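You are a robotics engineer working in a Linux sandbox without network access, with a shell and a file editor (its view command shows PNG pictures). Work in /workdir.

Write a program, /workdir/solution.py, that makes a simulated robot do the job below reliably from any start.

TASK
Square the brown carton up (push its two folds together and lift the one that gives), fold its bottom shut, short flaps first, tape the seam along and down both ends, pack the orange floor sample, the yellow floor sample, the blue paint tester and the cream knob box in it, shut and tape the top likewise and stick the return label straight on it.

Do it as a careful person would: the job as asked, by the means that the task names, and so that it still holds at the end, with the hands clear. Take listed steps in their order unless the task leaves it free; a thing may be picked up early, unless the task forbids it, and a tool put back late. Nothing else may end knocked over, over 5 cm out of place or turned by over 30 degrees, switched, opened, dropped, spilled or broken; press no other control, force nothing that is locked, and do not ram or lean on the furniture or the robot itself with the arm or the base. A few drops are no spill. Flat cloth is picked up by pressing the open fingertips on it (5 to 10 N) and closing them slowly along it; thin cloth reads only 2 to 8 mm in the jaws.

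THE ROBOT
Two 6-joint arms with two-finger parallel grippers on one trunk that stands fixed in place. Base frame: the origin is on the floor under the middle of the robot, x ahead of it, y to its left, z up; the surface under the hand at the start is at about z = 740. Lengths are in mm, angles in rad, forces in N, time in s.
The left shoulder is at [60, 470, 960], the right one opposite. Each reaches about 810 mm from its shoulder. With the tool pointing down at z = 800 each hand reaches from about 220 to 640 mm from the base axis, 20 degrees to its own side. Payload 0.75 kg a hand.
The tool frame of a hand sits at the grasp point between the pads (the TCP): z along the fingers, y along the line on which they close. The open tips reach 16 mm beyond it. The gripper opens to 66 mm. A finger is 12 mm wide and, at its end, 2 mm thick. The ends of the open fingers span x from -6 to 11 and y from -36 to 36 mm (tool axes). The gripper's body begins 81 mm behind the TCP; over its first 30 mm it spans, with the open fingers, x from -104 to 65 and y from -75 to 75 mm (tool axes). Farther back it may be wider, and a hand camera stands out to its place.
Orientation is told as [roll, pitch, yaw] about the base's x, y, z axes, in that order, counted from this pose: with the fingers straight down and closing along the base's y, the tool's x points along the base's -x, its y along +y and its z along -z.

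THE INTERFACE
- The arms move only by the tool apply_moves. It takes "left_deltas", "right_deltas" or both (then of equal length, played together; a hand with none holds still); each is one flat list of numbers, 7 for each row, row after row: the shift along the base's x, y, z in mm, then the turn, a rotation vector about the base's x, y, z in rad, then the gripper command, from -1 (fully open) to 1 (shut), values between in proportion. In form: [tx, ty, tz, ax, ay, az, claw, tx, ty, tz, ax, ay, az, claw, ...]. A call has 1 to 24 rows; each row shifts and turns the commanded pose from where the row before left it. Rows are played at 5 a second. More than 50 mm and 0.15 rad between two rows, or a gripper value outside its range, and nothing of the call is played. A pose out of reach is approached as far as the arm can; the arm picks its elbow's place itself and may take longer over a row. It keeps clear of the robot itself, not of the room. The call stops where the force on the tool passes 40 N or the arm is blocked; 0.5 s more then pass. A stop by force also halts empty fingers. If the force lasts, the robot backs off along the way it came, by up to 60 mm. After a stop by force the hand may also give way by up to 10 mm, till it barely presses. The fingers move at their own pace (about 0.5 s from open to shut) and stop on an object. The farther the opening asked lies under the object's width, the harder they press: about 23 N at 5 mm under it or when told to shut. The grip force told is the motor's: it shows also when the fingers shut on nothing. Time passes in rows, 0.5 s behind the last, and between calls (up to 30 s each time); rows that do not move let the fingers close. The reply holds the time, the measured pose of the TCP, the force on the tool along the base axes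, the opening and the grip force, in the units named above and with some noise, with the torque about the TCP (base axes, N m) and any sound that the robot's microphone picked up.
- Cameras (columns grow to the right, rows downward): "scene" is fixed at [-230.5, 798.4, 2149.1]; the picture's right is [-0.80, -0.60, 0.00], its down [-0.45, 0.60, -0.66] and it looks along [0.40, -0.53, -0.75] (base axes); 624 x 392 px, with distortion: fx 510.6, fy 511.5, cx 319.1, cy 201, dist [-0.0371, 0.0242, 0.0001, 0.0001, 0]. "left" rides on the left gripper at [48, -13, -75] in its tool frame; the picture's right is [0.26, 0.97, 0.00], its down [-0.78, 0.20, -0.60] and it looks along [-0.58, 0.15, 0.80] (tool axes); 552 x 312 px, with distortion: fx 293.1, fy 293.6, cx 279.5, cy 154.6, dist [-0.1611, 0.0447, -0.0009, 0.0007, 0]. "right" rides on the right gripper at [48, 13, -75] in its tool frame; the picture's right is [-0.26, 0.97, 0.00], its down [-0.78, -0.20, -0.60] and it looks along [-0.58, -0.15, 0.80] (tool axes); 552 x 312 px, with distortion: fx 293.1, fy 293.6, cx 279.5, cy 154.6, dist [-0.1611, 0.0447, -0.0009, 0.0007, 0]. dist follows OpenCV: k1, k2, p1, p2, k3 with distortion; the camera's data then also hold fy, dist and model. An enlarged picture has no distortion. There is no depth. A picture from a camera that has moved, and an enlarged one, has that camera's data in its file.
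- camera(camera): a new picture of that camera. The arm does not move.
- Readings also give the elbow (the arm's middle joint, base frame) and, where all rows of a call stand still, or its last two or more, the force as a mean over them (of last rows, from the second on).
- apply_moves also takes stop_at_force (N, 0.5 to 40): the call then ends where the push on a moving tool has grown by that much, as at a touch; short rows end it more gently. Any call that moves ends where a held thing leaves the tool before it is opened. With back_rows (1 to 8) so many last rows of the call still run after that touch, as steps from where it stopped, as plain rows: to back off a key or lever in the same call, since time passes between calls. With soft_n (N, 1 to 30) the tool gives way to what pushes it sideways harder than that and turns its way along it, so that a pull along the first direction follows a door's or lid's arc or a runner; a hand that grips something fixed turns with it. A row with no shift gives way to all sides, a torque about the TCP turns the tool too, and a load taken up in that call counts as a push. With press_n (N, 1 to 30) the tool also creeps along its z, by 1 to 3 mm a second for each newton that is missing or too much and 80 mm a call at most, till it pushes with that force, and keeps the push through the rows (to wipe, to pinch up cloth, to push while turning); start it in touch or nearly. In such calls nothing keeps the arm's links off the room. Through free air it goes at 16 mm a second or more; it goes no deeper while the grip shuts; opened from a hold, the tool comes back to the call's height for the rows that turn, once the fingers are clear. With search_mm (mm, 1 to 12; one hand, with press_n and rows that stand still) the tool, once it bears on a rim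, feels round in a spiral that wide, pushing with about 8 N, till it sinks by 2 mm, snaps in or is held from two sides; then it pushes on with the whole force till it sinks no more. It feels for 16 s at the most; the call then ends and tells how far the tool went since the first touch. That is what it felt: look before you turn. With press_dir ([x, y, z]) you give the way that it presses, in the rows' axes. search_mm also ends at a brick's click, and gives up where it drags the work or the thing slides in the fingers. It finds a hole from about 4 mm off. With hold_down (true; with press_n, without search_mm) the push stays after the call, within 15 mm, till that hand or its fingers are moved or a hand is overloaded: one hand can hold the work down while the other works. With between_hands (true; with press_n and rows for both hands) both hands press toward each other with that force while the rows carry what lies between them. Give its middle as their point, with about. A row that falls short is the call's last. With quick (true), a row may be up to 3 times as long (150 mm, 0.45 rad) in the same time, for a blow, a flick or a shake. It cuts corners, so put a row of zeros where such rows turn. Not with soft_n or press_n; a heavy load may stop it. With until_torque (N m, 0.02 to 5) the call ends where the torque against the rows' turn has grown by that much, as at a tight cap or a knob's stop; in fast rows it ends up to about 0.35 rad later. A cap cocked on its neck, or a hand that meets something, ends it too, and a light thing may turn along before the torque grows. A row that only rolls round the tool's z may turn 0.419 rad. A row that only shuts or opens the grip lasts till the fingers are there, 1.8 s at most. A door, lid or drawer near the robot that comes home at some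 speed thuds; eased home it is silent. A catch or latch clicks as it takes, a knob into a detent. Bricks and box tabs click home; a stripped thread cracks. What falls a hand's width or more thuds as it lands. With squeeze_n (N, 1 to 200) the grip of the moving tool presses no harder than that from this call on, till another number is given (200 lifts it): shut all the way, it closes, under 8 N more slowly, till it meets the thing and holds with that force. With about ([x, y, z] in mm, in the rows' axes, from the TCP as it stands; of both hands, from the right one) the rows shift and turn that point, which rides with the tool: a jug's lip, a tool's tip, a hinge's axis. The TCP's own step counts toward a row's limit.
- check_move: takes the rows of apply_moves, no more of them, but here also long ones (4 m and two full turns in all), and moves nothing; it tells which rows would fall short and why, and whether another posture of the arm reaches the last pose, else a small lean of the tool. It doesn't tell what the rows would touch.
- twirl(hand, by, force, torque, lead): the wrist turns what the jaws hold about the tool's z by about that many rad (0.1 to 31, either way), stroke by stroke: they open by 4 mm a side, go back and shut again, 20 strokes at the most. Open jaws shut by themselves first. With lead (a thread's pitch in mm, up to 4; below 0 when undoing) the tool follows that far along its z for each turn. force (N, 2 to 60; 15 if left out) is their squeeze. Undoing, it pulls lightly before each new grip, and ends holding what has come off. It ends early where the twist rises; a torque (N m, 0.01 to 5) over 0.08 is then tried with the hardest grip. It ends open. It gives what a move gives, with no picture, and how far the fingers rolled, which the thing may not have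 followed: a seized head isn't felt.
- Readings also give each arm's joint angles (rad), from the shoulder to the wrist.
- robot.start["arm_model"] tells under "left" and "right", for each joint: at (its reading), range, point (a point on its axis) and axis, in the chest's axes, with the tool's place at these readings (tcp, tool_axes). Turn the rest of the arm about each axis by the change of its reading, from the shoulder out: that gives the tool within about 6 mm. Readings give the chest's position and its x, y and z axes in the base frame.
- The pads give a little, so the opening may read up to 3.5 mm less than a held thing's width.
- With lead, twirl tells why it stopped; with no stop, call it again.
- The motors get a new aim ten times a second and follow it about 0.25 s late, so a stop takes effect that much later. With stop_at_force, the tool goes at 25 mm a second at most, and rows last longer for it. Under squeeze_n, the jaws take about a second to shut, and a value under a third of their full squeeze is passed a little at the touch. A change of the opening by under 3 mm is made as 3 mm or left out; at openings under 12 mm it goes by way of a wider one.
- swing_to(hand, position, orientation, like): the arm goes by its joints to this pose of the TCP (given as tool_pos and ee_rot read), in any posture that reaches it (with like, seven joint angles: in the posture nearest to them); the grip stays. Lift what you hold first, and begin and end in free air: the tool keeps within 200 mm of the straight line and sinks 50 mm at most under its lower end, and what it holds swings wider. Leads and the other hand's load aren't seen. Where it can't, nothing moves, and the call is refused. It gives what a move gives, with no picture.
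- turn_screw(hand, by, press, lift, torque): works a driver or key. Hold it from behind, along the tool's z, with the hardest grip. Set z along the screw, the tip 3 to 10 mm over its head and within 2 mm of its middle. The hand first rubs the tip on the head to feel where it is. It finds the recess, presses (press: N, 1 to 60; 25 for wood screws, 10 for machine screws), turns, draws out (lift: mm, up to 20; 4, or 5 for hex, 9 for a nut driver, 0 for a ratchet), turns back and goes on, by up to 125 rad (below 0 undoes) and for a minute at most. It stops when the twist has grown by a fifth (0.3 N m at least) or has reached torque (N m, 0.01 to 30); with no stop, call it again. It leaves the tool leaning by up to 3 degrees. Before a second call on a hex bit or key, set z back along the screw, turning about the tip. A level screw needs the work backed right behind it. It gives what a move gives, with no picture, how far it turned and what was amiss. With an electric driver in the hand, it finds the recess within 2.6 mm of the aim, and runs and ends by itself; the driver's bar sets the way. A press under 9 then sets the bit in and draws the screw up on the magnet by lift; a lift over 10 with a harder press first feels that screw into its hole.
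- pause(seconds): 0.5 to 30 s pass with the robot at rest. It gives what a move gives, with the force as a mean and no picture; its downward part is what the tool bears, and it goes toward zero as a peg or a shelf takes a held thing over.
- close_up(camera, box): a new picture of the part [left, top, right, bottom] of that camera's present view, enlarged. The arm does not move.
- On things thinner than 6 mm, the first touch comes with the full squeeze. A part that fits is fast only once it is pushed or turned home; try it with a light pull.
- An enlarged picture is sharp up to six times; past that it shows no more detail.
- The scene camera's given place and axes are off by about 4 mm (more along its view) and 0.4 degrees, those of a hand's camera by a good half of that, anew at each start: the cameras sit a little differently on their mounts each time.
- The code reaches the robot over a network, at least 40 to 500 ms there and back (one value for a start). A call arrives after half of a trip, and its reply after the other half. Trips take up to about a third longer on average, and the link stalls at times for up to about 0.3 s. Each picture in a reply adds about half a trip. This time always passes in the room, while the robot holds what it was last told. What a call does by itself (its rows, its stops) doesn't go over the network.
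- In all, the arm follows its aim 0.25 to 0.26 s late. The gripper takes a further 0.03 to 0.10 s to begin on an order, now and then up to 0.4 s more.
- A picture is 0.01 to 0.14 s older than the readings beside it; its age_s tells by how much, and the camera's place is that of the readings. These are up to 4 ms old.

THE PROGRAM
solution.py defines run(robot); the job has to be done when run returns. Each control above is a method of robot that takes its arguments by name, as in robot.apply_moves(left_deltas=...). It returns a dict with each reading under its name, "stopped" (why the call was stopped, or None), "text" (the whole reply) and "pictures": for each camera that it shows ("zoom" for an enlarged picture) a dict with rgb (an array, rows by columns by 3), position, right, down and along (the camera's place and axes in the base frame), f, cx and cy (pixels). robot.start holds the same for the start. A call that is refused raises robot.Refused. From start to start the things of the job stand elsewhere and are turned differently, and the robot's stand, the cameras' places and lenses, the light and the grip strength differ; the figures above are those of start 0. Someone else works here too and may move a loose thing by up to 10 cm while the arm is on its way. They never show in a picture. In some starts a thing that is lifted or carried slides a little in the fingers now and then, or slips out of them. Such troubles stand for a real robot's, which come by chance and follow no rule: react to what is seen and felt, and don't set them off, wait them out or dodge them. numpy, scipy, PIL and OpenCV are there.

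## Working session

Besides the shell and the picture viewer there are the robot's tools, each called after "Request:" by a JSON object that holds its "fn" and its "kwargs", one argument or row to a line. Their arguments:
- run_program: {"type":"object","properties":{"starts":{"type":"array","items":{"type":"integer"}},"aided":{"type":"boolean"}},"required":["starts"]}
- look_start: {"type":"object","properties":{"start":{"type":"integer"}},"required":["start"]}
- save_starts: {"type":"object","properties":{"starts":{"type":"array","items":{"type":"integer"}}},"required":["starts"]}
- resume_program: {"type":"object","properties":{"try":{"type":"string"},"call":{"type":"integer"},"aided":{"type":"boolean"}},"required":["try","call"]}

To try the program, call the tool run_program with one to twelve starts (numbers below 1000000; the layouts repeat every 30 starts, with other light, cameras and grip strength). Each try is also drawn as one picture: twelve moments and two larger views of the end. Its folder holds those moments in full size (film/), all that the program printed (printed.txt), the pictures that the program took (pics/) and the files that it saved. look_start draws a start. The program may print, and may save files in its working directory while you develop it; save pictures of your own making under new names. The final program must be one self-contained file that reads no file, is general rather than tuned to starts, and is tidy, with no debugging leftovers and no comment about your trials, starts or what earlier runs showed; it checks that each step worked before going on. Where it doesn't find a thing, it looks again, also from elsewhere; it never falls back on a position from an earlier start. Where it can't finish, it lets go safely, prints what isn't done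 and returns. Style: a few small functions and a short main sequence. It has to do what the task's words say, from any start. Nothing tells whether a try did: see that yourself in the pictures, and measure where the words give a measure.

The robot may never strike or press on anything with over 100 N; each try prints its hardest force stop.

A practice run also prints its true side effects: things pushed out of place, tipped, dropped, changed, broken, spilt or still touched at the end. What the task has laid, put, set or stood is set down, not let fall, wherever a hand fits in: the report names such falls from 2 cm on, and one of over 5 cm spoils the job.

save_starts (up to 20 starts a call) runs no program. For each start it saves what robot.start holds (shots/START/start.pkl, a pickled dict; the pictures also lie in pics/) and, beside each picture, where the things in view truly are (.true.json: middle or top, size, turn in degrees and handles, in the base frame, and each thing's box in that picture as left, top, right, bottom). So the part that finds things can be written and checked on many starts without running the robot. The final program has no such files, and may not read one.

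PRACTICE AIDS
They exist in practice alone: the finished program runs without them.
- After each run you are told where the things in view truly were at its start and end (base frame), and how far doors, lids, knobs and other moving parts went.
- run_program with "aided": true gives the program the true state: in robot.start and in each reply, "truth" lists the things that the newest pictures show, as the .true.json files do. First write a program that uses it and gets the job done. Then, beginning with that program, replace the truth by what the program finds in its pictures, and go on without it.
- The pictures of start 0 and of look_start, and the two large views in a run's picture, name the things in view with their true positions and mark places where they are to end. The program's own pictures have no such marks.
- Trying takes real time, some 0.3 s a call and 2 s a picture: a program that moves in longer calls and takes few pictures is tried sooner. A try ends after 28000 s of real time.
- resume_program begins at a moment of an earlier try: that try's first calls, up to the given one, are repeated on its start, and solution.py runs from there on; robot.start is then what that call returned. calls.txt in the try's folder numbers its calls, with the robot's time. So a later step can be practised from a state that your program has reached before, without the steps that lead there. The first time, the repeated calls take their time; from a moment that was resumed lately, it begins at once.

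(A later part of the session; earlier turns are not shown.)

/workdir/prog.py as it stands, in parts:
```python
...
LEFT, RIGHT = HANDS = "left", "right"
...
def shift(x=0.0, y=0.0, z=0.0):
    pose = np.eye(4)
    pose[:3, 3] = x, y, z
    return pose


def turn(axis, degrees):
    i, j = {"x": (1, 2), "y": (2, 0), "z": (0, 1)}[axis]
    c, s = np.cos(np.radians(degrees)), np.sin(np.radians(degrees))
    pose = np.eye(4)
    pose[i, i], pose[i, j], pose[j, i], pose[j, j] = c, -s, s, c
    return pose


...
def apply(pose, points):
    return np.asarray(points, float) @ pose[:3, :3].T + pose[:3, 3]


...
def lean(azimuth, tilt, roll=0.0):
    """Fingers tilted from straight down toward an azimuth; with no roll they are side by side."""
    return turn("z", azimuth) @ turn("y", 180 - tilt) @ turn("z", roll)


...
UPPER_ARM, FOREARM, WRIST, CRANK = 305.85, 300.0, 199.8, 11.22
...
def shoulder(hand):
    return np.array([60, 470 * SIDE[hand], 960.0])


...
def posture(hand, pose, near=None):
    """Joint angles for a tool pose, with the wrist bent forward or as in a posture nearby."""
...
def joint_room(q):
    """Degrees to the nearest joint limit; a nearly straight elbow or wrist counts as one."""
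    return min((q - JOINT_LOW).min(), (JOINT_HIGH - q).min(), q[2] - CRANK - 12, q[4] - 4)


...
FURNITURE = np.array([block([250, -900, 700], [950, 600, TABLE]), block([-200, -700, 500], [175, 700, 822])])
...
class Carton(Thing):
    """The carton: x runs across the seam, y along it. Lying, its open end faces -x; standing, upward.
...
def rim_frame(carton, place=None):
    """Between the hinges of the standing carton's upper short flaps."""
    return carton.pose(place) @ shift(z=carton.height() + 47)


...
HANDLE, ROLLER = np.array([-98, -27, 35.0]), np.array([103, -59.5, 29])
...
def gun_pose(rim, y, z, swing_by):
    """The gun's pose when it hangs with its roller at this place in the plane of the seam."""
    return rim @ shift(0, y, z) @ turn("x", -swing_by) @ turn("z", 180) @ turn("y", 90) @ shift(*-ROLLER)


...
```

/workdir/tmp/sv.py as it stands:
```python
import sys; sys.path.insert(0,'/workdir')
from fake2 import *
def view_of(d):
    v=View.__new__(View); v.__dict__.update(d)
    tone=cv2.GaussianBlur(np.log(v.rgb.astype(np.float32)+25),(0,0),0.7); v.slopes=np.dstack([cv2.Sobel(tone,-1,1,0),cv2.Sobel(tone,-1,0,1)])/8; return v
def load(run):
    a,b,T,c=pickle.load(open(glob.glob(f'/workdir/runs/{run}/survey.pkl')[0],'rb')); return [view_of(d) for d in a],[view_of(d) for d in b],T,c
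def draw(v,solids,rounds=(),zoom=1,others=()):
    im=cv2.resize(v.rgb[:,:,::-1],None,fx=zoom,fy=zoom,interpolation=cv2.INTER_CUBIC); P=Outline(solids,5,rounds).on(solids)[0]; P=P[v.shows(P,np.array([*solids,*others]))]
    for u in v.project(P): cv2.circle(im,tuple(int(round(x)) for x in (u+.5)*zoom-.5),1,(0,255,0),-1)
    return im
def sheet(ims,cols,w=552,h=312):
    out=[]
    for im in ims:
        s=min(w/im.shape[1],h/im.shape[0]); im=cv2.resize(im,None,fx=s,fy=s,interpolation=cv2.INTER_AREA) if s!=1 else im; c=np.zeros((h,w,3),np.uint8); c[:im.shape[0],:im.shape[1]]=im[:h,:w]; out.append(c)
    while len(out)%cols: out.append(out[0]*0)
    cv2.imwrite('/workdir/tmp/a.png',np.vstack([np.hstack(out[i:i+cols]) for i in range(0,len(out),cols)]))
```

```bash
cd /workdir; cat harness.py; cat tmp/go.sh; cat build.py
```

```text
# ================================================================ practice harness (not part of the final program)
import pickle, os, glob, sys, time, traceback
np.set_printoptions(precision=0, suppress=True, linewidth=200)
NAMES = {'label': 'return label', 'tape gun': 'red tape gun', 'orange sample': 'orange floor sample', 'yellow sample': 'yellow floor sample',
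         'knob box': 'cream knob box', 'paint tester': 'blue paint tester'}
LOG = open('log.txt', 'w', buffering=1)
SPY = CELL = None
def log(*a): print('%d/%.0f' % (SPY.calls, SPY.t), *a, file=LOG)


class Spy:
    def __init__(s, robot):
        s.robot, s.start, s.T, s.calls, s.t = robot, robot.start, {}, 0, robot.start.get('time_s', 0)
        s.Refused = robot.Refused; s.note(robot.start)

    def note(s, r):
        s.now = {t['name']: t for t in r.get('truth', [])}; s.T.update(s.now); s.t = r.get('time_s', s.t); return r

    def __getattr__(s, name):
        def call(**k):
            s.calls += 1; r = s.note(getattr(s.robot, name)(**k))
            if r.get('stopped'): log('!!', r['stopped'][:150], where())
            for line in r.get('text', '').split('\n'):
                if 'heard' in line and 'rip' not in line or 'out of reach' in line: log('  ~', line[:150], where())
            return r
        return call


def where():
    return [f'{f.name}:{f.lineno}' for f in traceback.extract_stack() if f.filename == __file__ and f.lineno < FIRST_LINE and f.name not in ('move', 'go', 'until', 'run')][-2:]
FIRST_LINE = open(__file__).read().split('# =========')[0].count('\n')


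def state():
    c = SPY.T.get('brown carton', {})
    return '%s %s/%s ' % (np.array(c.get('centre', [])), c.get('yaw'), c.get('tilt')) + ' '.join(
        '%s:%.0f' % (''.join(w[0] for w in n[13:].split()), t['now']) for n, t in sorted(SPY.T.items()) if 'now' in t and abs(t['now']) > 0.9 and 'back wall' not in n and 'right wall' not in n)


def true_values(th):
    t = SPY.T.get(NAMES[th.name])
    if not t: return np.zeros(3)
    P = on_table(*t['centre'][:2], t['yaw'] + 90 * (th.name == 'label')) @ (shift(38, 10) if 'gun' in th.name else np.eye(4))
    return np.r_[P[:2, 3], yaw_of(P)]


def miss(th):
    e = th.values[:3] - true_values(th); e[2] = (e[2] + 90) % 180 - 90 if th.turning else 0
    return e


def true_droop():
    g = SPY.T.get('red tape gun')
    if not g: return ''
    d = np.array(g['centre']) - g['handles'][0]; d = CELL.right.pose()[:3, :3].T @ d; return 'true %.0f' % np.degrees(np.arctan2(d[2], d[0]))


def hands():
    return ' '.join('%s err%s w%.0f' % (a.hand[0], (a.pose() - a.goal)[:3, 3], a.width()) for a in CELL.arms)


def traced(name, tell):
    f = globals()[name]
    def g(*a, **k):
        try: r = f(*a, **k)
        except Trouble as e: log(name, 'TROUBLE', e); raise
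        log(name, *tell(r, *a)); return r
    g.__name__ = name; globals()[name] = g


def shot(tag, *cams):
    """extra pictures, kept with their calibrated poses"""
    c = CELL.carton; box = corners(np.array([c.pose() @ upright(0, 0, 330, 440, 0, 300)]))
    views = [CELL.scene_view(box) if cam == 'scene' else CELL.hand_view(getattr(CELL, cam)) for cam in cams]
    for cam, v in zip(cams, views): cv2.imwrite('%03d_%s_%s.jpg' % (SPY.calls, tag, cam), v.rgb[:, :, ::-1])
    return views


def keep(name, views, **more):
    pickle.dump(([{k: v for k, v in view.__dict__.items() if k not in ('slopes', 'arm')} for view in views], dict(SPY.T), more), open(name + '.pkl', 'wb'))


_locate = locate
def locate(views, thing, *a, **k):
    before = thing.values.copy(); fit = _locate(views, thing, *a, **k); locate.fit, locate.values = fit, thing.values
    if isinstance(thing, (Carton, HeldGun)) and SPY and SPY.t > 150:
        keep('%03d_%s' % (SPY.calls, type(thing).__name__), views, a=a[:3], before=before, values=thing.values, base=thing.base, fit=fit,
             pitch=getattr(thing, 'pitch', 0), sealed=getattr(thing, 'sealed', 0), others=CELL.solids([thing]))
    return fit


traced('watch_carton', lambda r, cell, *a: ('fit %.2f' % locate.fit, cell.carton.values, '|', state()))
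traced('is_there', lambda r, cell, th, *a: (th.name, 'fit %.2f' % locate.fit, th.values, 'miss', miss(th)))
traced('pick_up', lambda r, cell, arm, th, *a: (th.name, hands()))
traced('set_down', lambda r, cell, arm, v: (v,))
traced('search', lambda r, cell, th, *a: (th.name, th.values, 'miss', miss(th)))
traced('survey', lambda r, cell: (cell.errors[:2].round(1).tolist(), cell.carton.values[:3], *[miss(th) for th in cell.things[1:]]))
traced('measure_gun', lambda r, cell: ('droop %.0f' % r, 'grip %.1f' % cell.reply['right_grip_force'], cell.right.width(), true_droop()))
traced('tape_shows', lambda r, cell, *a: (''.join('.#'[int(x)] for x in r),))
traced('label_shows', lambda r, cell: (r, 'fit %.2f' % locate.fit, locate.values, SPY.T['return label'] if SPY.T else ''))
traced('release', lambda r, cell, arm, *a: ((arm.pose() - arm.goal)[:3, 3],))
traced('let_go', lambda r, cell: ())
traced('draw_near', lambda r, cell, arm, th: (th.name, th.values))
for _name in 'raise_flap lift_wall stand_up fold_short_flaps fold_long_flaps run_tape lay_down stow stick_label put_gun_back slide'.split():
    traced(_name, lambda r, cell, *a, n=_name: (shot(n, 'scene') and '', r if r is not None else '', hands(), '|', state()))


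ROLLS = 1
_go = Cell.go
def go(cell, arm, *poses, **k):
    r = _go(cell, arm, *poses, **k)
    if ROLLS and arm.load is cell.gun and k.get('push') is not None:
        heard = [l[7:] for l in cell.reply['text'].split('\n') if l.startswith('heard')]; rim = inverse(rim_frame(cell.carton)); true = ''
        for cam in ('right', 'scene') if ROLLS > 1 else ():
            SPY.camera(camera=cam); g = SPY.now.get('red tape gun')
            if g:
                c = np.array(g['centre']); d = c - g['handles'][0]; d /= np.linalg.norm(d); z = (arm.pose() @ inverse(arm.grasp))[:3, 2]; z = z - d * (z @ d)
                true = apply(rim @ pose_of(c, np.column_stack([d, np.cross(z, d), z])) @ turn('z', -10.3), [141, -49.5, 0]); break
        if ROLLS > 1 and len(true):
            c = apply(rim, SPY.T['brown carton']['centre']); true = true - [c[0] - 81.5 * np.sign(c[0]), c[1], 0]
        log('  roll', apply(rim @ arm.goal @ inverse(arm.grasp), ROLLER)[1:], 'read', apply(rim @ arm.pose() @ inverse(arm.grasp), ROLLER), true, rim[:3, :3] @ cell.reply['right_force'], *heard)
    return r
Cell.go = go


TRACE = open('trace.txt', 'w', buffering=1)
_move = Cell.move
def move(cell, paths, **k):
    try: return _move(cell, paths, **k)
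    finally: print(SPY.calls, where(), *['%s err%s w%.1f F%s q%s' % (a.hand[0], (a.pose() - a.goal)[:3, 3], a.width(), np.array(cell.reply[a.hand + '_force']), a.joints()) for a in paths], '|', state(), file=TRACE)
Cell.move = move


def checkpoint(number):
    CELL.take(SPY.pause(seconds=0.5))
    plain = lambda o, *no: {k: v for k, v in o.__dict__.items() if k not in no}
    pickle.dump(dict(cell=plain(CELL, 'robot', 'reply', 'arms', 'left', 'right', 'carton', 'things', 'scene', 'label', 'gun', 'goods'), scene=plain(CELL.scene),
                     arms=[plain(a, 'reading', 'outline', 'load') for a in CELL.arms], calls=SPY.calls, number=number, T=SPY.T,
                     things=[(plain(t, 'boxes'), t in CELL.things) for t in (CELL.carton, CELL.label, CELL.gun, *CELL.goods)]), open('ckpt_%d.pkl' % number, 'wb'))
    log('== checkpoint', number, 'after', STEPS[number - 1][0])


def restore(path):
    d = pickle.load(open(path, 'rb')); cell = Cell.__new__(Cell); cell.__dict__.update(d['cell']); cell.robot, cell.reply = SPY, SPY.start
    cell.scene = View.__new__(View); cell.scene.__dict__.update(d['scene']); cell.arms = cell.left, cell.right = [Arm.__new__(Arm) for _ in HANDS]
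    for a, v in zip(cell.arms, d['arms']):
        a.__dict__.update(v); a.reading, a.load = SPY.start, None; a.outline = Outline(a.solids(a.joints(), OPEN), 20)
    things = cell.carton, cell.label, cell.gun, *cell.goods = [Carton(), *make_things()]
    for t, (v, _) in zip(things, d['things']): t.values, t.base = v['values'], v['base']
    cell.carton.pitch, cell.carton.sealed = d['things'][0][0]['pitch'], d['things'][0][0]['sealed']
    cell.droop = getattr(cell, 'droop', 0); cell.things = [t for t, (_, on) in zip(things, d['things']) if on]; SPY.calls, SPY.T = d['calls'], d['T']
    return cell, d['number']


def begin(robot):
    """resumes from the checkpoint whose time matches"""
    global SPY, CELL
    SPY = Spy(robot)
    CELL, first = restore(RESUME) if SPY.t > 1 else (Cell(SPY), 0)
    return CELL, first


RESUME, LAST = None, 99
def run(robot):
    cell, first = begin(robot)
    for number in range(first, min(len(STEPS), LAST)):
        try:
            STEPS[number][1](cell); checkpoint(number + 1)
        except Exception as e:
            log('STOP in', STEPS[number][0], repr(e), '' if isinstance(e, Trouble) else traceback.format_exc()[-700:]); print('STOP in', STEPS[number][0], e)
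            try: shot('stop', 'scene'); let_go(cell)
            except Exception: log(traceback.format_exc())
            return
    print('done')
#!/bin/bash
# go.sh [run ckpt [last]] : builds solution.py for a resume
cd /workdir; echo -n > tmp/e0.py
[ -n "$1" ] && { d=$(ls -d runs/$1); echo "RESUME='/workdir/$d/ckpt_$2.pkl'" >> tmp/e0.py; grep "== checkpoint $2 " $d/log.txt; }
[ -n "$3" ] && echo "LAST=$3" >> tmp/e0.py
python3 build.py tmp/e0.py
"""build.py [final]: src/*.py -> prog.py, and solution.py (with the practice harness unless final)"""
import glob,sys
text=''.join(open(f).read() for f in sorted(glob.glob('/workdir/src/*.py')))
open('/workdir/prog.py','w').write(text)
if 'final' in sys.argv: open('/workdir/solution.py','w').write(text)
elif len(sys.argv)>1: open('/workdir/solution.py','w').write(text+'\n\n'+open('/workdir/harness.py').read()+'\n'+open(sys.argv[1]).read())
```

```bash
cd /workdir; cat src/4_arms.py
```

```text
# ---------------------------------------------------------------- the arms

TIP = np.array([2, 0, 16.0])


class Arm:
    """One soft arm: what it reads, how far its joints read amiss, where it is meant to be, what it holds."""

    def __init__(self, hand, start):
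        self.hand, self.side, self.reading = hand, SIDE[hand], start
        self.offset = np.zeros(6)
        self.mount = inverse(self.told()) @ View(start["pictures"][hand]).pose
        self.opening, self.contact = OPEN, TIP
        self.load, self.grasp = None, np.eye(4)
        self.outline = Outline(self.solids(self.joints()), 20)
        self.resume()

    def told(self):
        rotation = Rotation.from_euler("xyz", self.reading[self.hand + "_ee_rot"]).as_matrix()
        return pose_of(self.reading[self.hand + "_tool_pos"], rotation) @ turn("y", 180)

    def joints(self):
        q = np.degrees(self.reading[self.hand + "_joint angles"])[[0, 1, 3, 4, 5, 6]]
        return q * [-self.side, 1, 1, -self.side, 1, -self.side] + self.offset

    def correction(self, q, offset):
        """What turns a pose as read at these joint readings into the true one."""
        return links(self.hand, q + offset)[2] @ inverse(links(self.hand, q)[2])

    def pose(self):
        return self.correction(self.joints() - self.offset, self.offset) @ self.told()

    def set_offset(self, offset):
        q = posture(self.hand, self.goal)
        self.goal, self.offset = links(self.hand, q - self.offset + offset)[2], offset

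    def width(self):
        return self.reading[self.hand + "_gripper_width"]

    def held(self):
        """The solids of its load, in the tool's frame."""
        return inverse(self.grasp) @ self.load.boxes if self.load else np.zeros((0, 4, 4))

    def solids(self, q, opening=None):
        return arm_solids(self.hand, q, hand_solids(self.hand, self.opening if opening is None else opening))

    def resume(self):
        """Takes the present pose for the goal, as the robot does after a stop."""
        self.goal, self.command = self.pose(), self.told()
        self.lead, self.force = np.zeros(6), np.zeros(3)

    def make_up(self):
        """Lets the next rows make up for what the hand is off its goal."""
        self.command = stepped(self.command, step_between(self.goal, self.pose()))

    def rows(self, poses, forces):
        """Rows for a path, each joint led by its friction lag and by its give under the loads."""
        q, rows, self.trail = posture(self.hand, self.goal, self.joints()), [], []
        for pose, force in zip(poses, forces):
            before, q = q, posture(self.hand, pose, q)
            self.lead = np.clip(self.lead + 4 * (q - before), -FRICTION_LAG, FRICTION_LAG)
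            give = deflection(self.hand, q, force, self.contact)
            if self.load:
                give += deflection(self.hand, q, [0, 0, self.load.weight], self.held()[:, :3, 3].mean(0))
            aim = np.clip(q - self.offset + self.lead + give, JOINT_LOW, JOINT_HIGH)
            row = step_between(self.command, links(self.hand, aim)[2])
            row /= max(1, np.linalg.norm(row[:3]) / 49, np.linalg.norm(row[3:]) / 0.148)
            rows += [*row, 1 - 2 * self.opening / OPEN]
            self.command, self.goal, self.force = stepped(self.command, row), pose, force
            self.trail.append((self.command, pose))
        return [float(value) for value in rows]

    def clearance(self, postures, obstacles, opening=None):
        """At each posture, the least gap between the obstacles and the arm with what it holds."""
        gripper = hand_solids(self.hand, opening or max(self.opening, self.width()))
        load = samples(self.held(), 20) if self.load and not opening else np.zeros((0, 3))
        result = []
        for q in postures:
            points = np.r_[self.outline.on(arm_solids(self.hand, q, gripper))[0], apply(links(self.hand, q)[2], load)]
            rough = gaps(points[::8], obstacles).min(1)
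            result.append(gaps(points, obstacles[rough < rough.min() + 60]).min())
        return np.array(result)


def rest_pose(arm):
    return tip_at([300, 400 * arm.side, 1060], lean(0, 20))


class Cell:
    """The robot and what is known of the things before it."""

    def __init__(self, robot):
        self.robot, self.reply = robot, robot.start
        self.arms = self.left, self.right = [Arm(hand, robot.start) for hand in HANDS]
        self.carton, self.things, self.unexplored, self.reserved = Carton(), [], [BENCH], WORK_AREA
        self.label, self.gun, *self.goods = make_things()
        self.droop = 0
        self.wall = min(-610, corners(self.right.solids(self.right.joints()))[:, 1].min() - 40)
        self.scene, self.errors = View(robot.start["pictures"]["scene"]), np.zeros((5, 6))

    def solids(self, but=()):
        """Of the things that lie on the bench."""
        but = [*but, self.left.load, self.right.load]
        return np.array([solid for thing in self.things if thing not in but for solid in thing.solids()]).reshape(-1, 4, 4)

    def fixtures(self, but=()):
        return np.array([FURNITURE[1], block([-200, self.wall - 100, 500], [950, self.wall, 1800]),
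                         *self.unexplored, *self.solids(but)])

    def obstacles(self, arm, but=()):
        other = self.right if arm is self.left else self.left
        return np.array([FURNITURE[0], *self.fixtures(but), *other.solids(other.joints()), *other.pose() @ other.held()])

    def take(self, reply):
        self.reply = self.left.reading = self.right.reading = reply

    def move(self, paths, step=30.0, free=True, wait=0, push=None, **options):
        """Takes each arm through its poses. `free` says that they end touching nothing firm; `push` gives for
        an arm the force that it exerts at each pose, or at all of them. Tells whether a sought touch came."""
        forces = {arm: np.broadcast_to((push or {}).get(arm, arm.force), (len(paths[arm]), 3)) for arm in paths}
        poses, pushes = {arm: [arm.goal] for arm in paths}, {arm: [arm.force] for arm in paths}
        for i, targets in enumerate(zip(*paths.values())):
            steps = {arm: step_between(poses[arm][-1], target) for arm, target in zip(paths, targets)}
            count = 1 + int(max(max(np.linalg.norm(s[:3]) / step, np.linalg.norm(s[3:]) / 0.11,
                                    np.linalg.norm(forces[arm][i] - pushes[arm][-1]) / 2.5) for arm, s in steps.items()))
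            for arm in paths:
                poses[arm] += [stepped(poses[arm][-1], steps[arm] * (k + 1) / count) for k in range(count)]
                pushes[arm] += list(np.linspace(pushes[arm][-1], forces[arm][i], count + 1)[1:])
        for arm in paths:
            poses[arm], pushes[arm] = (rows[arm][1:] + rows[arm][-1:] * wait for rows in (poses, pushes))
        if self.play(poses, pushes, options):
            return True
        for arm in paths if free else ():
            arm.make_up()
        return False

    def play(self, poses, pushes, options):
        """Plays a row for each pose, and goes on where a row fell a little short. Tells whether a sought touch came."""
        done = 0
        while done < max(map(len, poses.values())):
            deltas = {arm.hand + "_deltas": arm.rows(poses[arm][done:done + 24], pushes[arm][done:done + 24]) for arm in poses}
            try:
                self.take(self.robot.apply_moves(**deltas, **options))
            except self.robot.Refused as refusal:
                self.reply = {**self.reply, "stopped": str(refusal)}
            row, short = min(re.findall(r"\(row (\d+): [^\n]*?short by ([\d.]+) mm", self.reply["text"]), default=(24, 0))
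            if self.reply["stopped"] or float(short) > 20:
                for arm in poses:
                    arm.resume()
                if self.reply["stopped"] and "stop_at_force" in options:
                    return True
                raise Trouble(f"a move was stopped ({self.reply['stopped'] or 'out of reach'})")
            for arm in poses if short else ():
                arm.command, arm.goal = arm.trail[int(row) - 1]
                arm.make_up()
            done += int(row)
        return False

    def go(self, arm, *poses, push=None, **options):
        return self.move({arm: list(poses)}, push=None if push is None else {arm: push}, **options)

    def settle(self, poses, step=30.0):
        """Takes arms to poses in free air and corrects until the readings agree."""
        for _ in range(3):
            self.move({arm: [pose] for arm, pose in poses.items()}, step=step)
            if max(np.linalg.norm((arm.pose() - pose)[:3, 3]) for arm, pose in poses.items()) < 1.5:
                break

    def grip(self, openings, **options):
        for arm, opening in openings.items():
            arm.opening = opening
        self.move({arm: [arm.goal] for arm in openings}, wait=3, free=False, **options)

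    def room(self, arm, poses, but=(), opening=None):
        """The least of the gaps (mm) and of the joints' rooms (half degrees) at these poses."""
        postures = [posture(arm.hand, pose) for pose in poses]
        joints = 2 * min(map(joint_room, postures))
        return joints if joints < 0 else min(joints, arm.clearance(postures, self.fixtures(but), opening).min())

    def routes(self, arm, pose, but=()):
        """Ways by the joints to a pose, the most direct first, each with the mm by which it comes too near anything."""
        obstacles, ends = self.obstacles(arm, but), (arm.goal, pose)
        rooms = arm.clearance([posture(arm.hand, end) for end in ends], obstacles)
        for via in ([], [rest_pose(arm)]):
            for lifts in (0, 0), (0, 80), (80, 0), (80, 80), (0, 180), (180, 0), (180, 180), (280, 280):
                first, last = (shift(z=0.7 * lift) @ end @ shift(z=-0.3 * lift) for lift, end in zip(lifts, ends))
                stops = ([posture(arm.hand, stop, arm.joints()) for stop in (arm.goal, first)]
                         + [posture(arm.hand, stop) for stop in (*via, last, pose)])
                way = [q for a, b in zip(stops, stops[1:])
                       for q in np.linspace(a, b, int(np.ceil(np.abs(b - a) / [3, 3, 4, 6, 5, 6]).max()) + 1)[1:]]
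                path = np.array([*(links(arm.hand, q)[2] for q in way), pose])
                need = np.min([np.minimum(room - 3 + 0.15 * np.linalg.norm((path - end)[:, :3, 3], axis=1), 25)
                               for room, end in zip(rooms, ends)], 0)
                if all(np.abs(q - np.clip(q, JOINT_LOW, JOINT_HIGH)).max() < 8 and q[2] > CRANK + 1 for q in stops[2 - bool(lifts[0]):]):
                    yield path, np.max(need[:-1] - arm.clearance(way, obstacles), initial=0)

    def travel(self, arm, pose, but=(), step=36.0):
        best, lack = None, 12
        for path, short in self.routes(arm, pose, but):
            if short < lack:
                best, lack = path, short
            if lack == 0:
                break
        if best is None:
            raise Trouble(f"the {arm.hand} hand has no free way")
        self.go(arm, *best, step=step)

    def view(self, picture, arm=None):
        """A picture of the scene camera, or of the one on an arm, with its true pose."""
        blockers = np.concatenate([one.solids(one.joints(), one.width())[:12 if one is arm else None] for one in self.arms])
        view = View(picture)
        view.arm, view.joints = arm, arm and arm.joints() - arm.offset
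        view.pose = self.camera_pose(view, self.errors)
        view.blockers = inverse(view.pose) @ blockers
        return view

    def camera_pose(self, view, errors):
        """`errors` holds in five rows each arm's joint offsets, each hand camera's error and the scene camera's."""
        if view.arm is None:
            return self.scene.pose @ nudge(errors[4]) @ inverse(self.scene.pose) @ view.told
        k = self.arms.index(view.arm)
        return view.arm.correction(view.joints, errors[k]) @ view.told @ nudge(errors[2 + k])

    def hand_view(self, arm):
        return self.view(self.robot.camera(camera=arm.hand)["pictures"][arm.hand], arm)

    def scene_view(self, points):
        """An enlarged picture of the part of the scene that holds these points."""
        pixels = np.clip(self.scene.project(points), 0, self.scene.size - 1)
        box = [*np.maximum(pixels.min(0) - 12, 0), *np.minimum(pixels.max(0) + 12, self.scene.size)]
        return self.view(self.robot.close_up(camera="scene", box=[int(edge) for edge in box])["pictures"]["zoom"])

    def viewpoints(self, arm, target, distance, steepness=0.55, side=(0, 0, 1)):
        """Free poses, the easiest first, from which the hand's camera sees a point past the fingers, from one side."""
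        sight = arm.mount[:3, :3] @ [0, -0.15, 0.99]
        attitudes = [lean(*angles) for angles in grid(range(-180, 180, 30), (0, 25, 50, 75), range(-135, 181, 45))]
        poses = [shift(*target) @ attitude @ shift(*-arm.mount[:3, 3] - distance * sight)
                 for attitude in attitudes if attitude[:3, :3] @ sight @ side < -steepness]
        easy, obstacles = posture(arm.hand, rest_pose(arm)), self.obstacles(arm)
        options = [(posture(arm.hand, pose), pose) for pose in poses if 200 < pose[0, 3] < 620]
        for q, pose in sorted(options, key=lambda option: np.abs((option[0] - easy) * [2, 1, 1, 1, 1, 0.5]).sum()):
            if joint_room(q) > 10 and arm.clearance([q], obstacles) > 45:
                yield pose
```

```bash
cd /workdir; cat src/1_poses.py | sed -n 1,200p; cat tmp/rv.py | head -40
```

```text
"""Erects a flat carton, tapes its bottom, packs four things in it, tapes its top and labels it.

Lengths are in mm, angles in degrees, forces in N; a pose is a 4 x 4 matrix.
"""
import re
from contextlib import suppress
from copy import copy
from itertools import islice, product

import cv2
import numpy as np
from scipy.spatial.transform import Rotation

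LEFT, RIGHT = HANDS = "left", "right"
SIDE = {LEFT: 1, RIGHT: -1}
TABLE = 740.0
OPEN = 66.0


class Trouble(Exception):
    """Something did not work."""


# ---------------------------------------------------------------- poses

def shift(x=0.0, y=0.0, z=0.0):
    pose = np.eye(4)
    pose[:3, 3] = x, y, z
    return pose


def turn(axis, degrees):
    i, j = {"x": (1, 2), "y": (2, 0), "z": (0, 1)}[axis]
    c, s = np.cos(np.radians(degrees)), np.sin(np.radians(degrees))
    pose = np.eye(4)
    pose[i, i], pose[i, j], pose[j, i], pose[j, j] = c, -s, s, c
    return pose


def sincos(degrees):
    return np.sin(np.radians(degrees)), np.cos(np.radians(degrees))


def pose_of(position, rotation):
    pose = shift(*position)
    pose[:3, :3] = rotation
    return pose


def on_table(x, y, yaw):
    return shift(x, y, TABLE) @ turn("z", yaw)


def yaw_of(pose):
    return np.degrees(np.arctan2(pose[1, 0], pose[0, 0]))


def inverse(pose):
    return pose_of(-pose[:3, :3].T @ pose[:3, 3], pose[:3, :3].T)


def apply(pose, points):
    return np.asarray(points, float) @ pose[:3, :3].T + pose[:3, 3]


def step_between(a, b):
    """Shift and rotation vector (rad), in the base's axes, that lead from pose a to pose b."""
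    return np.r_[b[:3, 3] - a[:3, 3], Rotation.from_matrix(b[:3, :3] @ a[:3, :3].T).as_rotvec()]


def stepped(pose, step):
    return pose_of(pose[:3, 3] + step[:3], Rotation.from_rotvec(step[3:]).as_matrix() @ pose[:3, :3])


def nudge(values):
    """The pose of a small shift (mm) and turn (degrees)."""
    return pose_of(values[:3], Rotation.from_rotvec(values[3:], degrees=True).as_matrix())


def lean(azimuth, tilt, roll=0.0):
    """Fingers tilted from straight down toward an azimuth; with no roll they are side by side."""
    return turn("z", azimuth) @ turn("y", 180 - tilt) @ turn("z", roll)


def tip_at(point, attitude, side=0.0):
    """Tool pose that puts the fingertips' middle, or the spot `side` mm along their line, on a point."""
    return shift(*point) @ attitude @ shift(-2, -side, -16)


# ---------------------------------------------------------------- kinematics

UPPER_ARM, FOREARM, WRIST, CRANK = 305.85, 300.0, 199.8, 11.22
JOINT_LOW = np.array([-168, -98, 8, -168, -99, -167])
JOINT_HIGH = np.array([168, 64, 172, 168, 120, 167])
FRICTION_LAG = np.array([0.17, 0.55, 0.4, 0.2, 0.22, 0.2])
STIFFNESS = np.array([78, 250, 240, 30, 85, 20]) * 1000


def shoulder(hand):
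    return np.array([60, 470 * SIDE[hand], 960.0])


def links(hand, q):
    """Poses of the upper arm, the forearm and the tool at these joint angles."""
    upper = shift(*shoulder(hand)) @ turn("z", q[0]) @ turn("y", q[1] + CRANK)
    fore = upper @ shift(z=UPPER_ARM) @ turn("y", q[2] - CRANK) @ turn("z", q[3])
    return upper, fore, fore @ shift(z=FOREARM) @ turn("y", q[4]) @ turn("z", q[5]) @ shift(z=WRIST)


def posture(hand, pose, near=None):
    """Joint angles for a tool pose, with the wrist bent forward or as in a posture nearby."""
    w = apply(pose, [0, 0, -WRIST]) - shoulder(hand)
    d = min(np.linalg.norm(w), UPPER_ARM + FOREARM - 1e-6)
    bend = 180 - np.degrees(np.arccos((UPPER_ARM**2 + FOREARM**2 - d * d) / (2 * UPPER_ARM * FOREARM)))
    rise = np.arccos((UPPER_ARM**2 + d * d - FOREARM**2) / (2 * UPPER_ARM * d))
    q0, q1 = np.degrees([np.arctan2(w[1], w[0]), np.arctan2(np.hypot(w[0], w[1]), w[2]) - rise])
    m = (turn("z", q0) @ turn("y", q1 + bend)).T @ pose
    wrist = np.arctan2(m[1, 2], m[0, 2]), np.arccos(np.clip(m[2, 2], -1, 1)), np.arctan2(m[2, 1], -m[2, 0])
    q = np.array([q0, q1 - CRANK, bend + CRANK, *np.degrees(wrist)])
    flipped = np.r_[q[:3], q[3] % 360 - 180, -q[4], q[5] % 360 - 180]
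    return q if near is None or np.abs(q - near).sum() <= np.abs(flipped - near).sum() else flipped


def deflection(hand, q, force, point):
    """Degrees by which the joints' aims must lead for a point of the tool to exert a force."""
    if not np.any(force):
        return np.zeros(6)
    spots = np.array([apply(links(hand, q + np.degrees(1e-4) * way)[2], point) for way in np.eye(7, 6)])
    return np.degrees((spots[:6] - spots[6]) @ force / 1e-4 / STIFFNESS)


def joint_room(q):
    """Degrees to the nearest joint limit; a nearly straight elbow or wrist counts as one."""
    return min((q - JOINT_LOW).min(), (JOINT_HIGH - q).min(), q[2] - CRANK - 12, q[4] - 4)
"""views of a run, from its pics/ and a checkpoint"""
from sv import *
import prog,os
def run_cell(run,ck=1):
    d=pickle.load(open(f'/workdir/runs/{run}/ckpt_{ck}.pkl','rb')); k=int(run.split('start')[1])%30; cell=Cell(Fake(k)); cell.errors=d['cell']['errors']; cell.scene.__dict__.update(d['scene'])
    things=cell.carton,cell.label,cell.gun,*cell.goods=[Carton(),*make_things()]
    for t,(v,_) in zip(things,d['things']): t.values,t.base=v['values'],v['base']
    for a,v in zip(cell.arms,d['arms']): a.mount,a.offset=v['mount'],v['offset']
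    cell.things=things; cell.unexplored=[]; cell.run=run; return cell
def pic(cell,name,width=66):
    f=glob.glob(f'/workdir/runs/{cell.run}/pics/{name}*.png')[0]; j=json.load(open(f[:-3]+'json')); j['rgb']=cv2.imread(f)[:,:,::-1]; v=View(j)
    arm=v.arm=cell.left if 'left' in f else cell.right if 'right' in f else None
    v.joints=arm and posture(arm.hand,v.told@inverse(arm.mount)); v.pose=cell.camera_pose(v,cell.errors)
    if arm: v.blockers=inverse(arm.mount)@hand_solids(arm.hand,width)[:12]
    return v
```

```bash
cd /workdir; cat src/6_carton.py
```

```text
# ---------------------------------------------------------------- squaring and turning the carton

WALL, NEAR, RIGHT_FLAP, FAR, LEFT_FLAP = range(3, 8)


def blend(start, end, share):
    return stepped(start, share * step_between(start, end))


def check_pinch(cell, what, arms=None):
    if any(arm.width() < 1.2 for arm in arms or cell.arms):
        raise Trouble(f"the fingers lost the {what}")


def pressing(arm, point):
    """Fingertips on a point, leaning away from the shoulder as far as the reach asks for."""
    x, y, _ = point - shoulder(arm.hand)
    azimuth, far = np.degrees(np.arctan2(y, x)), np.interp(np.hypot(x, y), (580, 700), (0, 1))
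    return tip_at(point, lean(azimuth, 8 + 38 * far, azimuth * max(1 - 2 * far, 0)))


def drag(cell, tracks, force):
    """Presses each arm's shut fingers on the first point of its track and draws them along it."""
    paths = {arm: [pressing(arm, point) for point in track] for arm, track in tracks.items()}
    for arm, path in paths.items():
        arm.opening = 0
        cell.travel(arm, shift(z=40) @ path[0])
    cell.settle({arm: shift(z=8) @ path[0] for arm, path in paths.items()}, step=15)
    cell.move({arm: path[:1] for arm, path in paths.items()}, push={arm: [0, 0, -force] for arm in paths}, step=5, free=False)
    ways = {arm: track[-1] - track[0] for arm, track in tracks.items()}
    cell.move({arm: path[1:] for arm, path in paths.items()}, step=10, free=False, wait=2,
              push={arm: 0.4 * force * way / (np.linalg.norm(way) + 5) - [0, 0, force] for arm, way in ways.items()})
    cell.move({arm: [arm.goal] for arm in paths}, push={arm: [0, 0, -0.4 * force] for arm in paths}, free=False)
    cell.move({arm: [shift(z=50) @ arm.goal] for arm in paths}, push={arm: [0, 0, 0] for arm in paths}, step=15)


def slide(cell, place):
    """Drags the carton, flat or shut, to a place under both hands."""
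    carton = cell.carton
    way = [blend(carton.pose(), on_table(*place), share) for share in np.linspace(0, 1, 6)]
    x, y, z = (-50, 90, 109) if carton.pitch else (-60, 130, 10)
    drag(cell, {arm: [apply(pose, [x, y * arm.side, z]) for pose in way] for arm in cell.arms}, 8)
    carton.values[:3] = place


def front_frame(carton):
    """On the table under the middle of the wall on which the carton lies."""
    return carton.pose() @ shift(y=80 * sincos(carton.values[WALL])[1])


def hook_pose(front, x, z, opening=OPEN):
    return front @ tip_at([x, -80, z], lean(-8, 36, 90), -opening / 2)


def pin_pose(front, x=-116, y=-80, z=5):
    return front @ tip_at([x, y, z], lean(-8, 47, 90))


def pinch_pose(front, wall, flap=38):
    """On the raised flap of the upper long wall, when the walls stand at an angle."""
    (rise, run), (sin, cos) = sincos(flap), sincos(wall)
    return front @ tip_at([-50.5 - 45 * run, -75 - 160 * cos, 4.5 + 160 * sin + 45 * rise],
                          lean(0, 90 - flap) @ turn("x", -25) @ turn("z", 90))


def raise_flap(cell, height):
    """One hand holds the flat carton down; a finger of the other slips under its upper flap and bends that up."""
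    left, right = cell.arms
    front = front_frame(cell.carton)
    hold = front @ tip_at([32, -85, 10], lean(88, 38))

    def arc(angles):
        return [hook_pose(front, -50.5 - 66 * cos, 12 + 66 * sin, left.opening) for sin, cos in map(sincos, angles)]

    right.opening, left.opening = 24, OPEN
    cell.travel(right, shift(z=50) @ hold)
    cell.travel(left, hook_pose(front, -146, 70))
    cell.settle({right: shift(z=10) @ hold, left: hook_pose(front, -146, 20)}, step=15)
    cell.go(right, hold, push=[0, 0, -14], step=4, free=False)
    cell.settle({left: hook_pose(front, -143, height + 2)}, step=6)
    cell.go(left, hook_pose(front, -143, height), hook_pose(front, -118, height), step=4, free=False)
    cell.go(left, hook_pose(front, -118, 20), step=2, free=False)
    cell.go(left, *arc(range(10, 41, 5)), step=8, free=False)
    cell.grip({left: 26})
    cell.go(left, *arc(range(60, 101, 5)), step=8, free=False, wait=5)
    cell.go(left, *arc((85, 70, 60)), step=12, free=False)
    cell.grip({left: OPEN})
    cell.go(left, *arc((35, 25)), hook_pose(front, -140, 45), hook_pose(front, -146, 70), step=15)
    cell.go(right, shift(z=70) @ hold, push=[0, 0, 0], step=15)


def lift_wall(cell):
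    """Lifts the upper wall by its raised flap, past square, so that it springs back to square."""
    left, right = cell.arms
    front, wall = front_frame(cell.carton), cell.carton.values[WALL]
    left.opening, right.opening = 0, 40
    cell.travel(left, pin_pose(front, -135, z=45))
    cell.settle({left: pin_pose(front, z=14)}, step=12)
    cell.go(left, pin_pose(front), push=[0, 0, -10], step=4, free=False)
    cell.travel(right, pinch_pose(front, wall) @ shift(z=-50))
    cell.settle({right: pinch_pose(front, wall)}, step=12)
    cell.grip({right: 0})
    check_pinch(cell, "raised flap", [right])
    cell.go(right, *[pinch_pose(front, angle) for angle in np.linspace(wall, 107, 12)], step=10, free=False)
    cell.go(left, pin_pose(front, -128, z=17), push=[0, 0, 0], step=8)
    cell.go(left, pin_pose(front, -130, -20, 19), pin_pose(front, -130, 180, 35), pin_pose(front, -130, 250, 155))
    cell.go(right, pinch_pose(front, 118), pinch_pose(front, 130), shift(z=-6) @ pinch_pose(front, 141), step=6, free=False)
    cell.take(cell.robot.pause(seconds=8))
    cell.go(right, pinch_pose(front, 125), pinch_pose(front, 105), step=8, free=False)
    cell.grip({right: 50})
    cell.go(right, right.goal @ shift(z=-80), step=15)
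    cell.carton.values[:2], cell.carton.values[WALL] = front[:2, 3], 90


def stand_up(cell, place):
    """Takes the lying carton by its short flaps and stands it up, open end upward."""
    carton = cell.carton
    start, end = carton.pose() @ shift(z=83), on_table(*place)
    carton.pitch = 90
    end, carton.pitch = end @ shift(z=carton.height()), 0

    def pinch(arm, share, back=0):
        middle = shift(z=48 * abs(np.sin(np.pi * share))**0.6) @ blend(start, end, share) @ turn("y", 90 * share)
        return (middle @ shift(-47, 111.5 * arm.side) @ turn("z", -arm.side * (3 + share * (9 + 3 * arm.side)))
                @ shift(-54 - back, 0, 22 + 0.2 * back * (1 - share)) @ lean(0, 76))

    for arm in cell.arms:
        arm.opening = 44
        cell.travel(arm, shift(z=20) @ pinch(arm, 0, 60))
    cell.move({arm: [pinch(arm, 0, 50)] for arm in cell.arms})
    cell.settle({arm: pinch(arm, 0) for arm in cell.arms}, step=15)
    cell.grip({arm: 0 for arm in cell.arms})
    check_pinch(cell, "short flaps")
    cell.move({arm: [pinch(arm, share) for share in np.linspace(0, 1, 13)] for arm in cell.arms}, step=12, free=False)
    cell.move({arm: [shift(z=-6) @ pinch(arm, 1)] for arm in cell.arms}, step=2, free=False)
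    cell.grip({arm: 44 for arm in cell.arms})
    carton.values[:3], carton.pitch = place, 90
    cell.move({arm: [pinch(arm, 1, 55) @ turn("y", -20)] for arm in cell.arms}, step=20)


def lay_down(cell, place):
    """Squeezes the standing carton by its short walls and tips it away, so that its lower end faces the robot."""
    carton = cell.carton
    start, end = carton.pose(), on_table(*place)

    def middle(share):
        sin, cos = sincos(90 * share)
        return blend(start, end, share) @ shift(z=83 * sin + 131 * cos + 8 * (0 < share < 1)) @ turn("y", 90 * share)

    def squeeze(arm, share, off=0, back=0):
        return (middle(share) @ shift(-60, arm.side * (113 + off), -12) @ turn("y", np.interp(share, (0, 0.35), (-50, -25)) - 90 * share)
                @ shift(z=back) @ tip_at([0, 0, 0], lean(-90 * arm.side, 42, -90 * arm.side), 33 * arm.side))

    shares = np.linspace(0, 1, 10)
    for arm in cell.arms:
        arm.opening, arm.contact = OPEN, TIP + [0, 33 * arm.side, 0]
        cell.travel(arm, squeeze(arm, 0, 20, 60))
    cell.settle({arm: squeeze(arm, 0, 14) for arm in cell.arms}, step=20)
    cell.move({arm: [squeeze(arm, 0)] for arm in cell.arms}, step=4, free=False)
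    cell.move({arm: [squeeze(arm, share) for share in (0, 0, *shares)] for arm in cell.arms}, step=10, free=False,
              push={arm: [-7 * arm.side * middle(share)[:3, 1] for share in (0, 0, *shares)] for arm in cell.arms})
    cell.move({arm: [shift(z=-5) @ squeeze(arm, 1)] for arm in cell.arms}, step=3, free=False)
    carton.values, carton.pitch, carton.sealed = np.r_[place, 180 - carton.values[WALL], 0, 0, 0, 0], 0, True
    cell.move({arm: [squeeze(arm, 1, 5), squeeze(arm, 1, 20), shift(z=90) @ squeeze(arm, 1, 20)] for arm in cell.arms},
              push={arm: [0, 0, 0] for arm in cell.arms}, step=15)
    for arm in cell.arms:
        arm.contact = TIP


# ---------------------------------------------------------------- folding an end shut

def rim_frame(carton, place=None):
    """Between the hinges of the standing carton's upper short flaps."""
    return carton.pose(place) @ shift(z=carton.height() + 47)


def resting_on(point, normal, attitude):
    """Tool pose that rests the nearest corner of a fingertip on a surface."""
    reach = (grid((-6, 6), (-1, 1), [0]) @ attitude[:3, :3].T @ normal).min()
    return tip_at(point - reach * normal, attitude)


def fold_short_flaps(cell):
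    """Both hands bend the short flaps well past shut, so that they spring back to shut."""
    rim, angles = rim_frame(cell.carton), range(0, 161, 10)

    def outward(arm, angle):
        sin, cos = sincos(angle)
        return np.array([0, arm.side * cos, sin])

    def finger(arm, angle, radius=None, off=0):
        (sin, cos), radius = sincos(angle), radius or np.interp(angle, (60, 150), (48, 36))
        point = [0, arm.side * (110 - radius * sin), radius * cos] + (3 + off) * outward(arm, angle)
        attitude = lean(-90 * arm.side, np.interp(angle, (0, 90, 130), (42, 28, 21)), -90 * arm.side)
        return rim @ resting_on(point, outward(arm, angle), attitude) @ shift(y=34 * arm.side)

    for arm in cell.arms:
        arm.opening, arm.contact = OPEN, TIP - [0, 34 * arm.side, 0]
        cell.travel(arm, finger(arm, 0, 105, 45))
    cell.move({arm: [finger(arm, 0, 48, 30), finger(arm, 0, 48, 12)] for arm in cell.arms})
    cell.move({arm: [finger(arm, angle) for angle in angles] for arm in cell.arms}, step=6, free=False, wait=10,
              push={arm: [-np.interp(angle, (0, 50, 100, 160), (2, 3.5, 4.5, 7)) * rim[:3, :3] @ outward(arm, angle)
                          for angle in angles] for arm in cell.arms})
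    cell.move({arm: [finger(arm, angle) for angle in (140, 120, 100, 80, 55)] for arm in cell.arms},
              push={arm: [0, 0, 0] for arm in cell.arms}, step=10)
    cell.carton.values[[RIGHT_FLAP, LEFT_FLAP]] = 90
    cell.move({arm: [finger(arm, 55, 45, 80)] for arm in cell.arms})
    for arm in cell.arms:
        arm.contact = TIP


def long_flap(rim, side, angle):
    """The hinge frame of the near (side 1) or the far (side -1) flap, with z along the flap."""
    return rim @ shift(-80 * side, 0, 3.5) @ turn("y", side * angle)


def corner_pose(rim, arm, angle, back=0):
    """The left hand on the near flap's left corner, or the right hand on the far flap's right one."""
    return (long_flap(rim, arm.side, angle) @ shift(-1.5 * arm.side, 84 * arm.side, 60)
            @ lean(-90 * arm.side, 50 - 5 * arm.side, 90 - 90 * arm.side) @ shift(z=-back))


def holding_pose(rim, angle, off=0):
    """A finger of the left hand on the near flap; at 90 degrees the other one lies on the far flap."""
    point = apply(long_flap(rim, 1, angle), [-3 - off, 58, np.interp(angle, (40, 90), (52, 47))])
    attitude = pose_of([0, 0, 0], rim[:3, :3]) @ lean(-90, 45)
    return tip_at(point, attitude, -33) @ shift(-np.interp(angle, (20, 90), (0, 6)))


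def fold_long_flaps(cell, place):
    """Carries the carton to a place by its long flaps and folds them; the left hand stays, holding both shut."""
    (left, right), carton = cell.arms, cell.carton
    start, rim = rim_frame(carton), rim_frame(carton, place)
    angles = {left: (carton.values[NEAR], 66), right: (carton.values[FAR], 40)}
    paths = {arm: [corner_pose(shift(z=6 * abs(np.sin(np.pi * share))**0.5) @ blend(start, rim, share), arm,
                               np.interp(share, (0, 1), angles[arm])) for share in np.linspace(0, 1, 10)] for arm in cell.arms}
    for arm, path in paths.items():
        arm.opening = 50
        cell.travel(arm, path[0] @ shift(z=-70))
    cell.settle({arm: path[0] for arm, path in paths.items()}, step=15)
    cell.grip({left: 0, right: 0})
    check_pinch(cell, "long flaps")
    cell.move(paths, step=8, free=False, wait=10)
    carton.values[:3] = place
    cell.move({left: [corner_pose(rim, left, angle) for angle in (52, 42, 34)],
               right: [corner_pose(rim, right, angle) for angle in (46, 58, 70)]}, step=8, free=False)
    check_pinch(cell, "long flaps")
    cell.grip({left: 24})
    cell.settle({right: shift(z=-3) @ corner_pose(rim, right, 70)}, step=8)
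    cell.go(left, corner_pose(rim, left, 34, 60), shift(z=50) @ corner_pose(rim, left, 34, 70))
    left.opening, left.contact = OPEN, TIP - [0, 33, 0]
    cell.travel(left, shift(z=70) @ holding_pose(rim, 10, 6), [carton])
    cell.go(left, holding_pose(rim, 10, 6))
    part = 20, 30, 40, 50, 58
    cell.go(left, *[holding_pose(rim, angle) for angle in part], step=6, free=False,
            push=[rim[:3, :3] @ [np.interp(angle, (20, 50), (0, 1.5)), 0, np.interp(angle, (20, 60), (0, -2))] for angle in part])
    if np.linalg.norm((left.pose() - left.goal)[:3, 3]) > 15:
        raise Trouble("the near flap does not give")
    left.contact, right.opening = TIP, 28
    cell.go(right, corner_pose(rim, right, 65), wait=3, free=False)
    cell.go(right, shift(*rim[:3, :3] @ [0, -65, 15]) @ right.goal, step=12)
    carton.values[[NEAR, FAR]] = 90
    press_shut(cell, 70, 80)


def press_shut(cell, *angles):
    """The left hand takes the long flaps through their last degrees, and stays there holding both."""
    arm, rim = cell.left, rim_frame(cell.carton)
    cell.go(arm, *[holding_pose(rim, angle) for angle in (*angles, 90)], step=5, free=False,
            push=[[0, 0, -force] for force in np.interp((*angles, 90), (70, 80, 90), (6, 9, 16))])
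    if abs(arm.pose() - arm.goal)[2, 3] > 12:
        raise Trouble("the long flaps did not shut")
```

```bash
cd /workdir; python3 build.py; cat > tmp/t30.py <<'E'
import sys; sys.path.insert(0,'/workdir')
from prog import *
np.set_printoptions(precision=0,suppress=True,linewidth=200)
c=Carton(); c.pitch=90
for place in (387,-77,43),(389,-48,50),(390,-80,55),(390,-90,65),(390,-60,65):
  c.values[:3]=place; rim=rim_frame(c)
  for droop in 20,31,40:
    grasp=shift(*HANDLE)@lean(0,0,180)@turn('y',droop); out=[]
    for st in (-143,-32,-52),(125,-36,55),(125,-36,62),(125,-36,70),(125,-36,78),(180,-10,25),(150,130,0):
        P=gun_pose(rim,*st)@grasp; w=apply(P,[0,0,-WRIST])-shoulder(RIGHT); q=posture(RIGHT,P)
        out.append('%4.0f/%3.0f'%(np.linalg.norm(w),joint_room(q)))
    print(place,droop,*out, (gun_pose(rim,125,-36,70)@grasp)[:3,3], posture(RIGHT,gun_pose(rim,125,-36,70)@grasp))
print(FURNITURE[0][:3,3],np.linalg.norm(FURNITURE[0][:3,:3],axis=0),len(FURNITURE))
E
python3 tmp/t30.py; grep -n "FURNITURE\b" -A3 src/2_solids.py | head -20
```

```text
(387, -77, 43) 20  446/ 36  512/ 29  523/ 24  535/ 18  545/ 12  498/ 44  509/ 39 [176. 140. 981.] [ 97.  46.  67. -91.  72.  41.]
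(387, -77, 43) 31  480/ 33  548/ 23  560/ 17  572/ 10  583/  3  532/ 40  543/ 41 [176. 140. 981.] [ 98.  54.  50. -81.  82.  30.]
(387, -77, 43) 40  510/ 29  578/ 16  590/  8  603/ -3  614/-13  560/ 33  573/ 26 [176. 140. 981.] [ 97.  67.  23. -77.  93.  16.]
(389, -48, 50) 20  497/ 27  497/ 32  507/ 27  517/ 21  526/ 16  489/ 43  512/ 34 [153. 142. 981.] [ 99.  43.  74. -94.  67.  45.]
(389, -48, 50) 31  531/ 23  532/ 27  542/ 21  553/ 15  563/  8  522/ 42  547/ 39 [153. 142. 981.] [100.  49.  59. -84.  76.  34.]
(389, -48, 50) 40  561/ 18  562/ 21  573/ 15  584/  7  594/ -1  551/ 37  578/ 23 [153. 142. 981.] [100.  57.  42. -78.  86.  24.]
(390, -80, 55) 20  531/ 21  434/ 43  442/ 38  451/ 32  460/ 27  435/ 37  481/ 29 [139.  89. 981.] [ 100.   32.   95. -100.   66.   56.]
(390, -80, 55) 31  565/ 15  469/ 39  478/ 34  487/ 28  496/ 22  469/ 46  518/ 46 [139.  89. 981.] [102.  36.  84. -88.  73.  46.]
(390, -80, 55) 40  594/  6  500/ 35  509/ 30  518/ 23  527/ 17  499/ 51  549/ 38 [139.  89. 981.] [102.  41.  74. -80.  81.  39.]
(390, -90, 65) 20  594/  3  361/ 47  366/ 49  372/ 43  379/ 37  377/ 26  460/ 26 [113.  33. 981.] [ 103.   21.  115. -110.   63.   68.]
(390, -90, 65) 31  628/-12  395/ 52  400/ 47  407/ 40  414/ 34  412/ 35  498/ 44 [113.  33. 981.] [105.  24. 107. -95.  68.  57.]
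(390, -90, 65) 40  656/-12  425/ 49  430/ 44  437/ 37  444/ 30  443/ 45  529/ 46 [113.  33. 981.] [106.  27.  99. -86.  74.  50.]
(390, -60, 65) 20  597/  1  389/ 46  395/ 45  401/ 39  408/ 34  403/ 27  478/ 26 [113.  63. 981.] [ 102.   25.  108. -109.   61.   65.]
(390, -60, 65) 31  631/-12  423/ 47  429/ 42  435/ 36  442/ 30  437/ 36  514/ 44 [113.  63. 981.] [104.  28.  99. -95.  67.  54.]
(390, -60, 65) 40  660/-12  453/ 44  459/ 39  465/ 33  473/ 26  467/ 46  546/ 39 [113.  63. 981.] [105.  31.  91. -85.  74.  46.]
[ 600. -150.  720.] [350. 750.  20.] 2
93:FURNITURE = np.array([block([250, -900, 700], [950, 600, TABLE]), block([-200, -700, 500], [175, 700, 822])])
94-BENCH = block([260, -560, TABLE], [790, 400, TABLE + 75])
95-
96-
```

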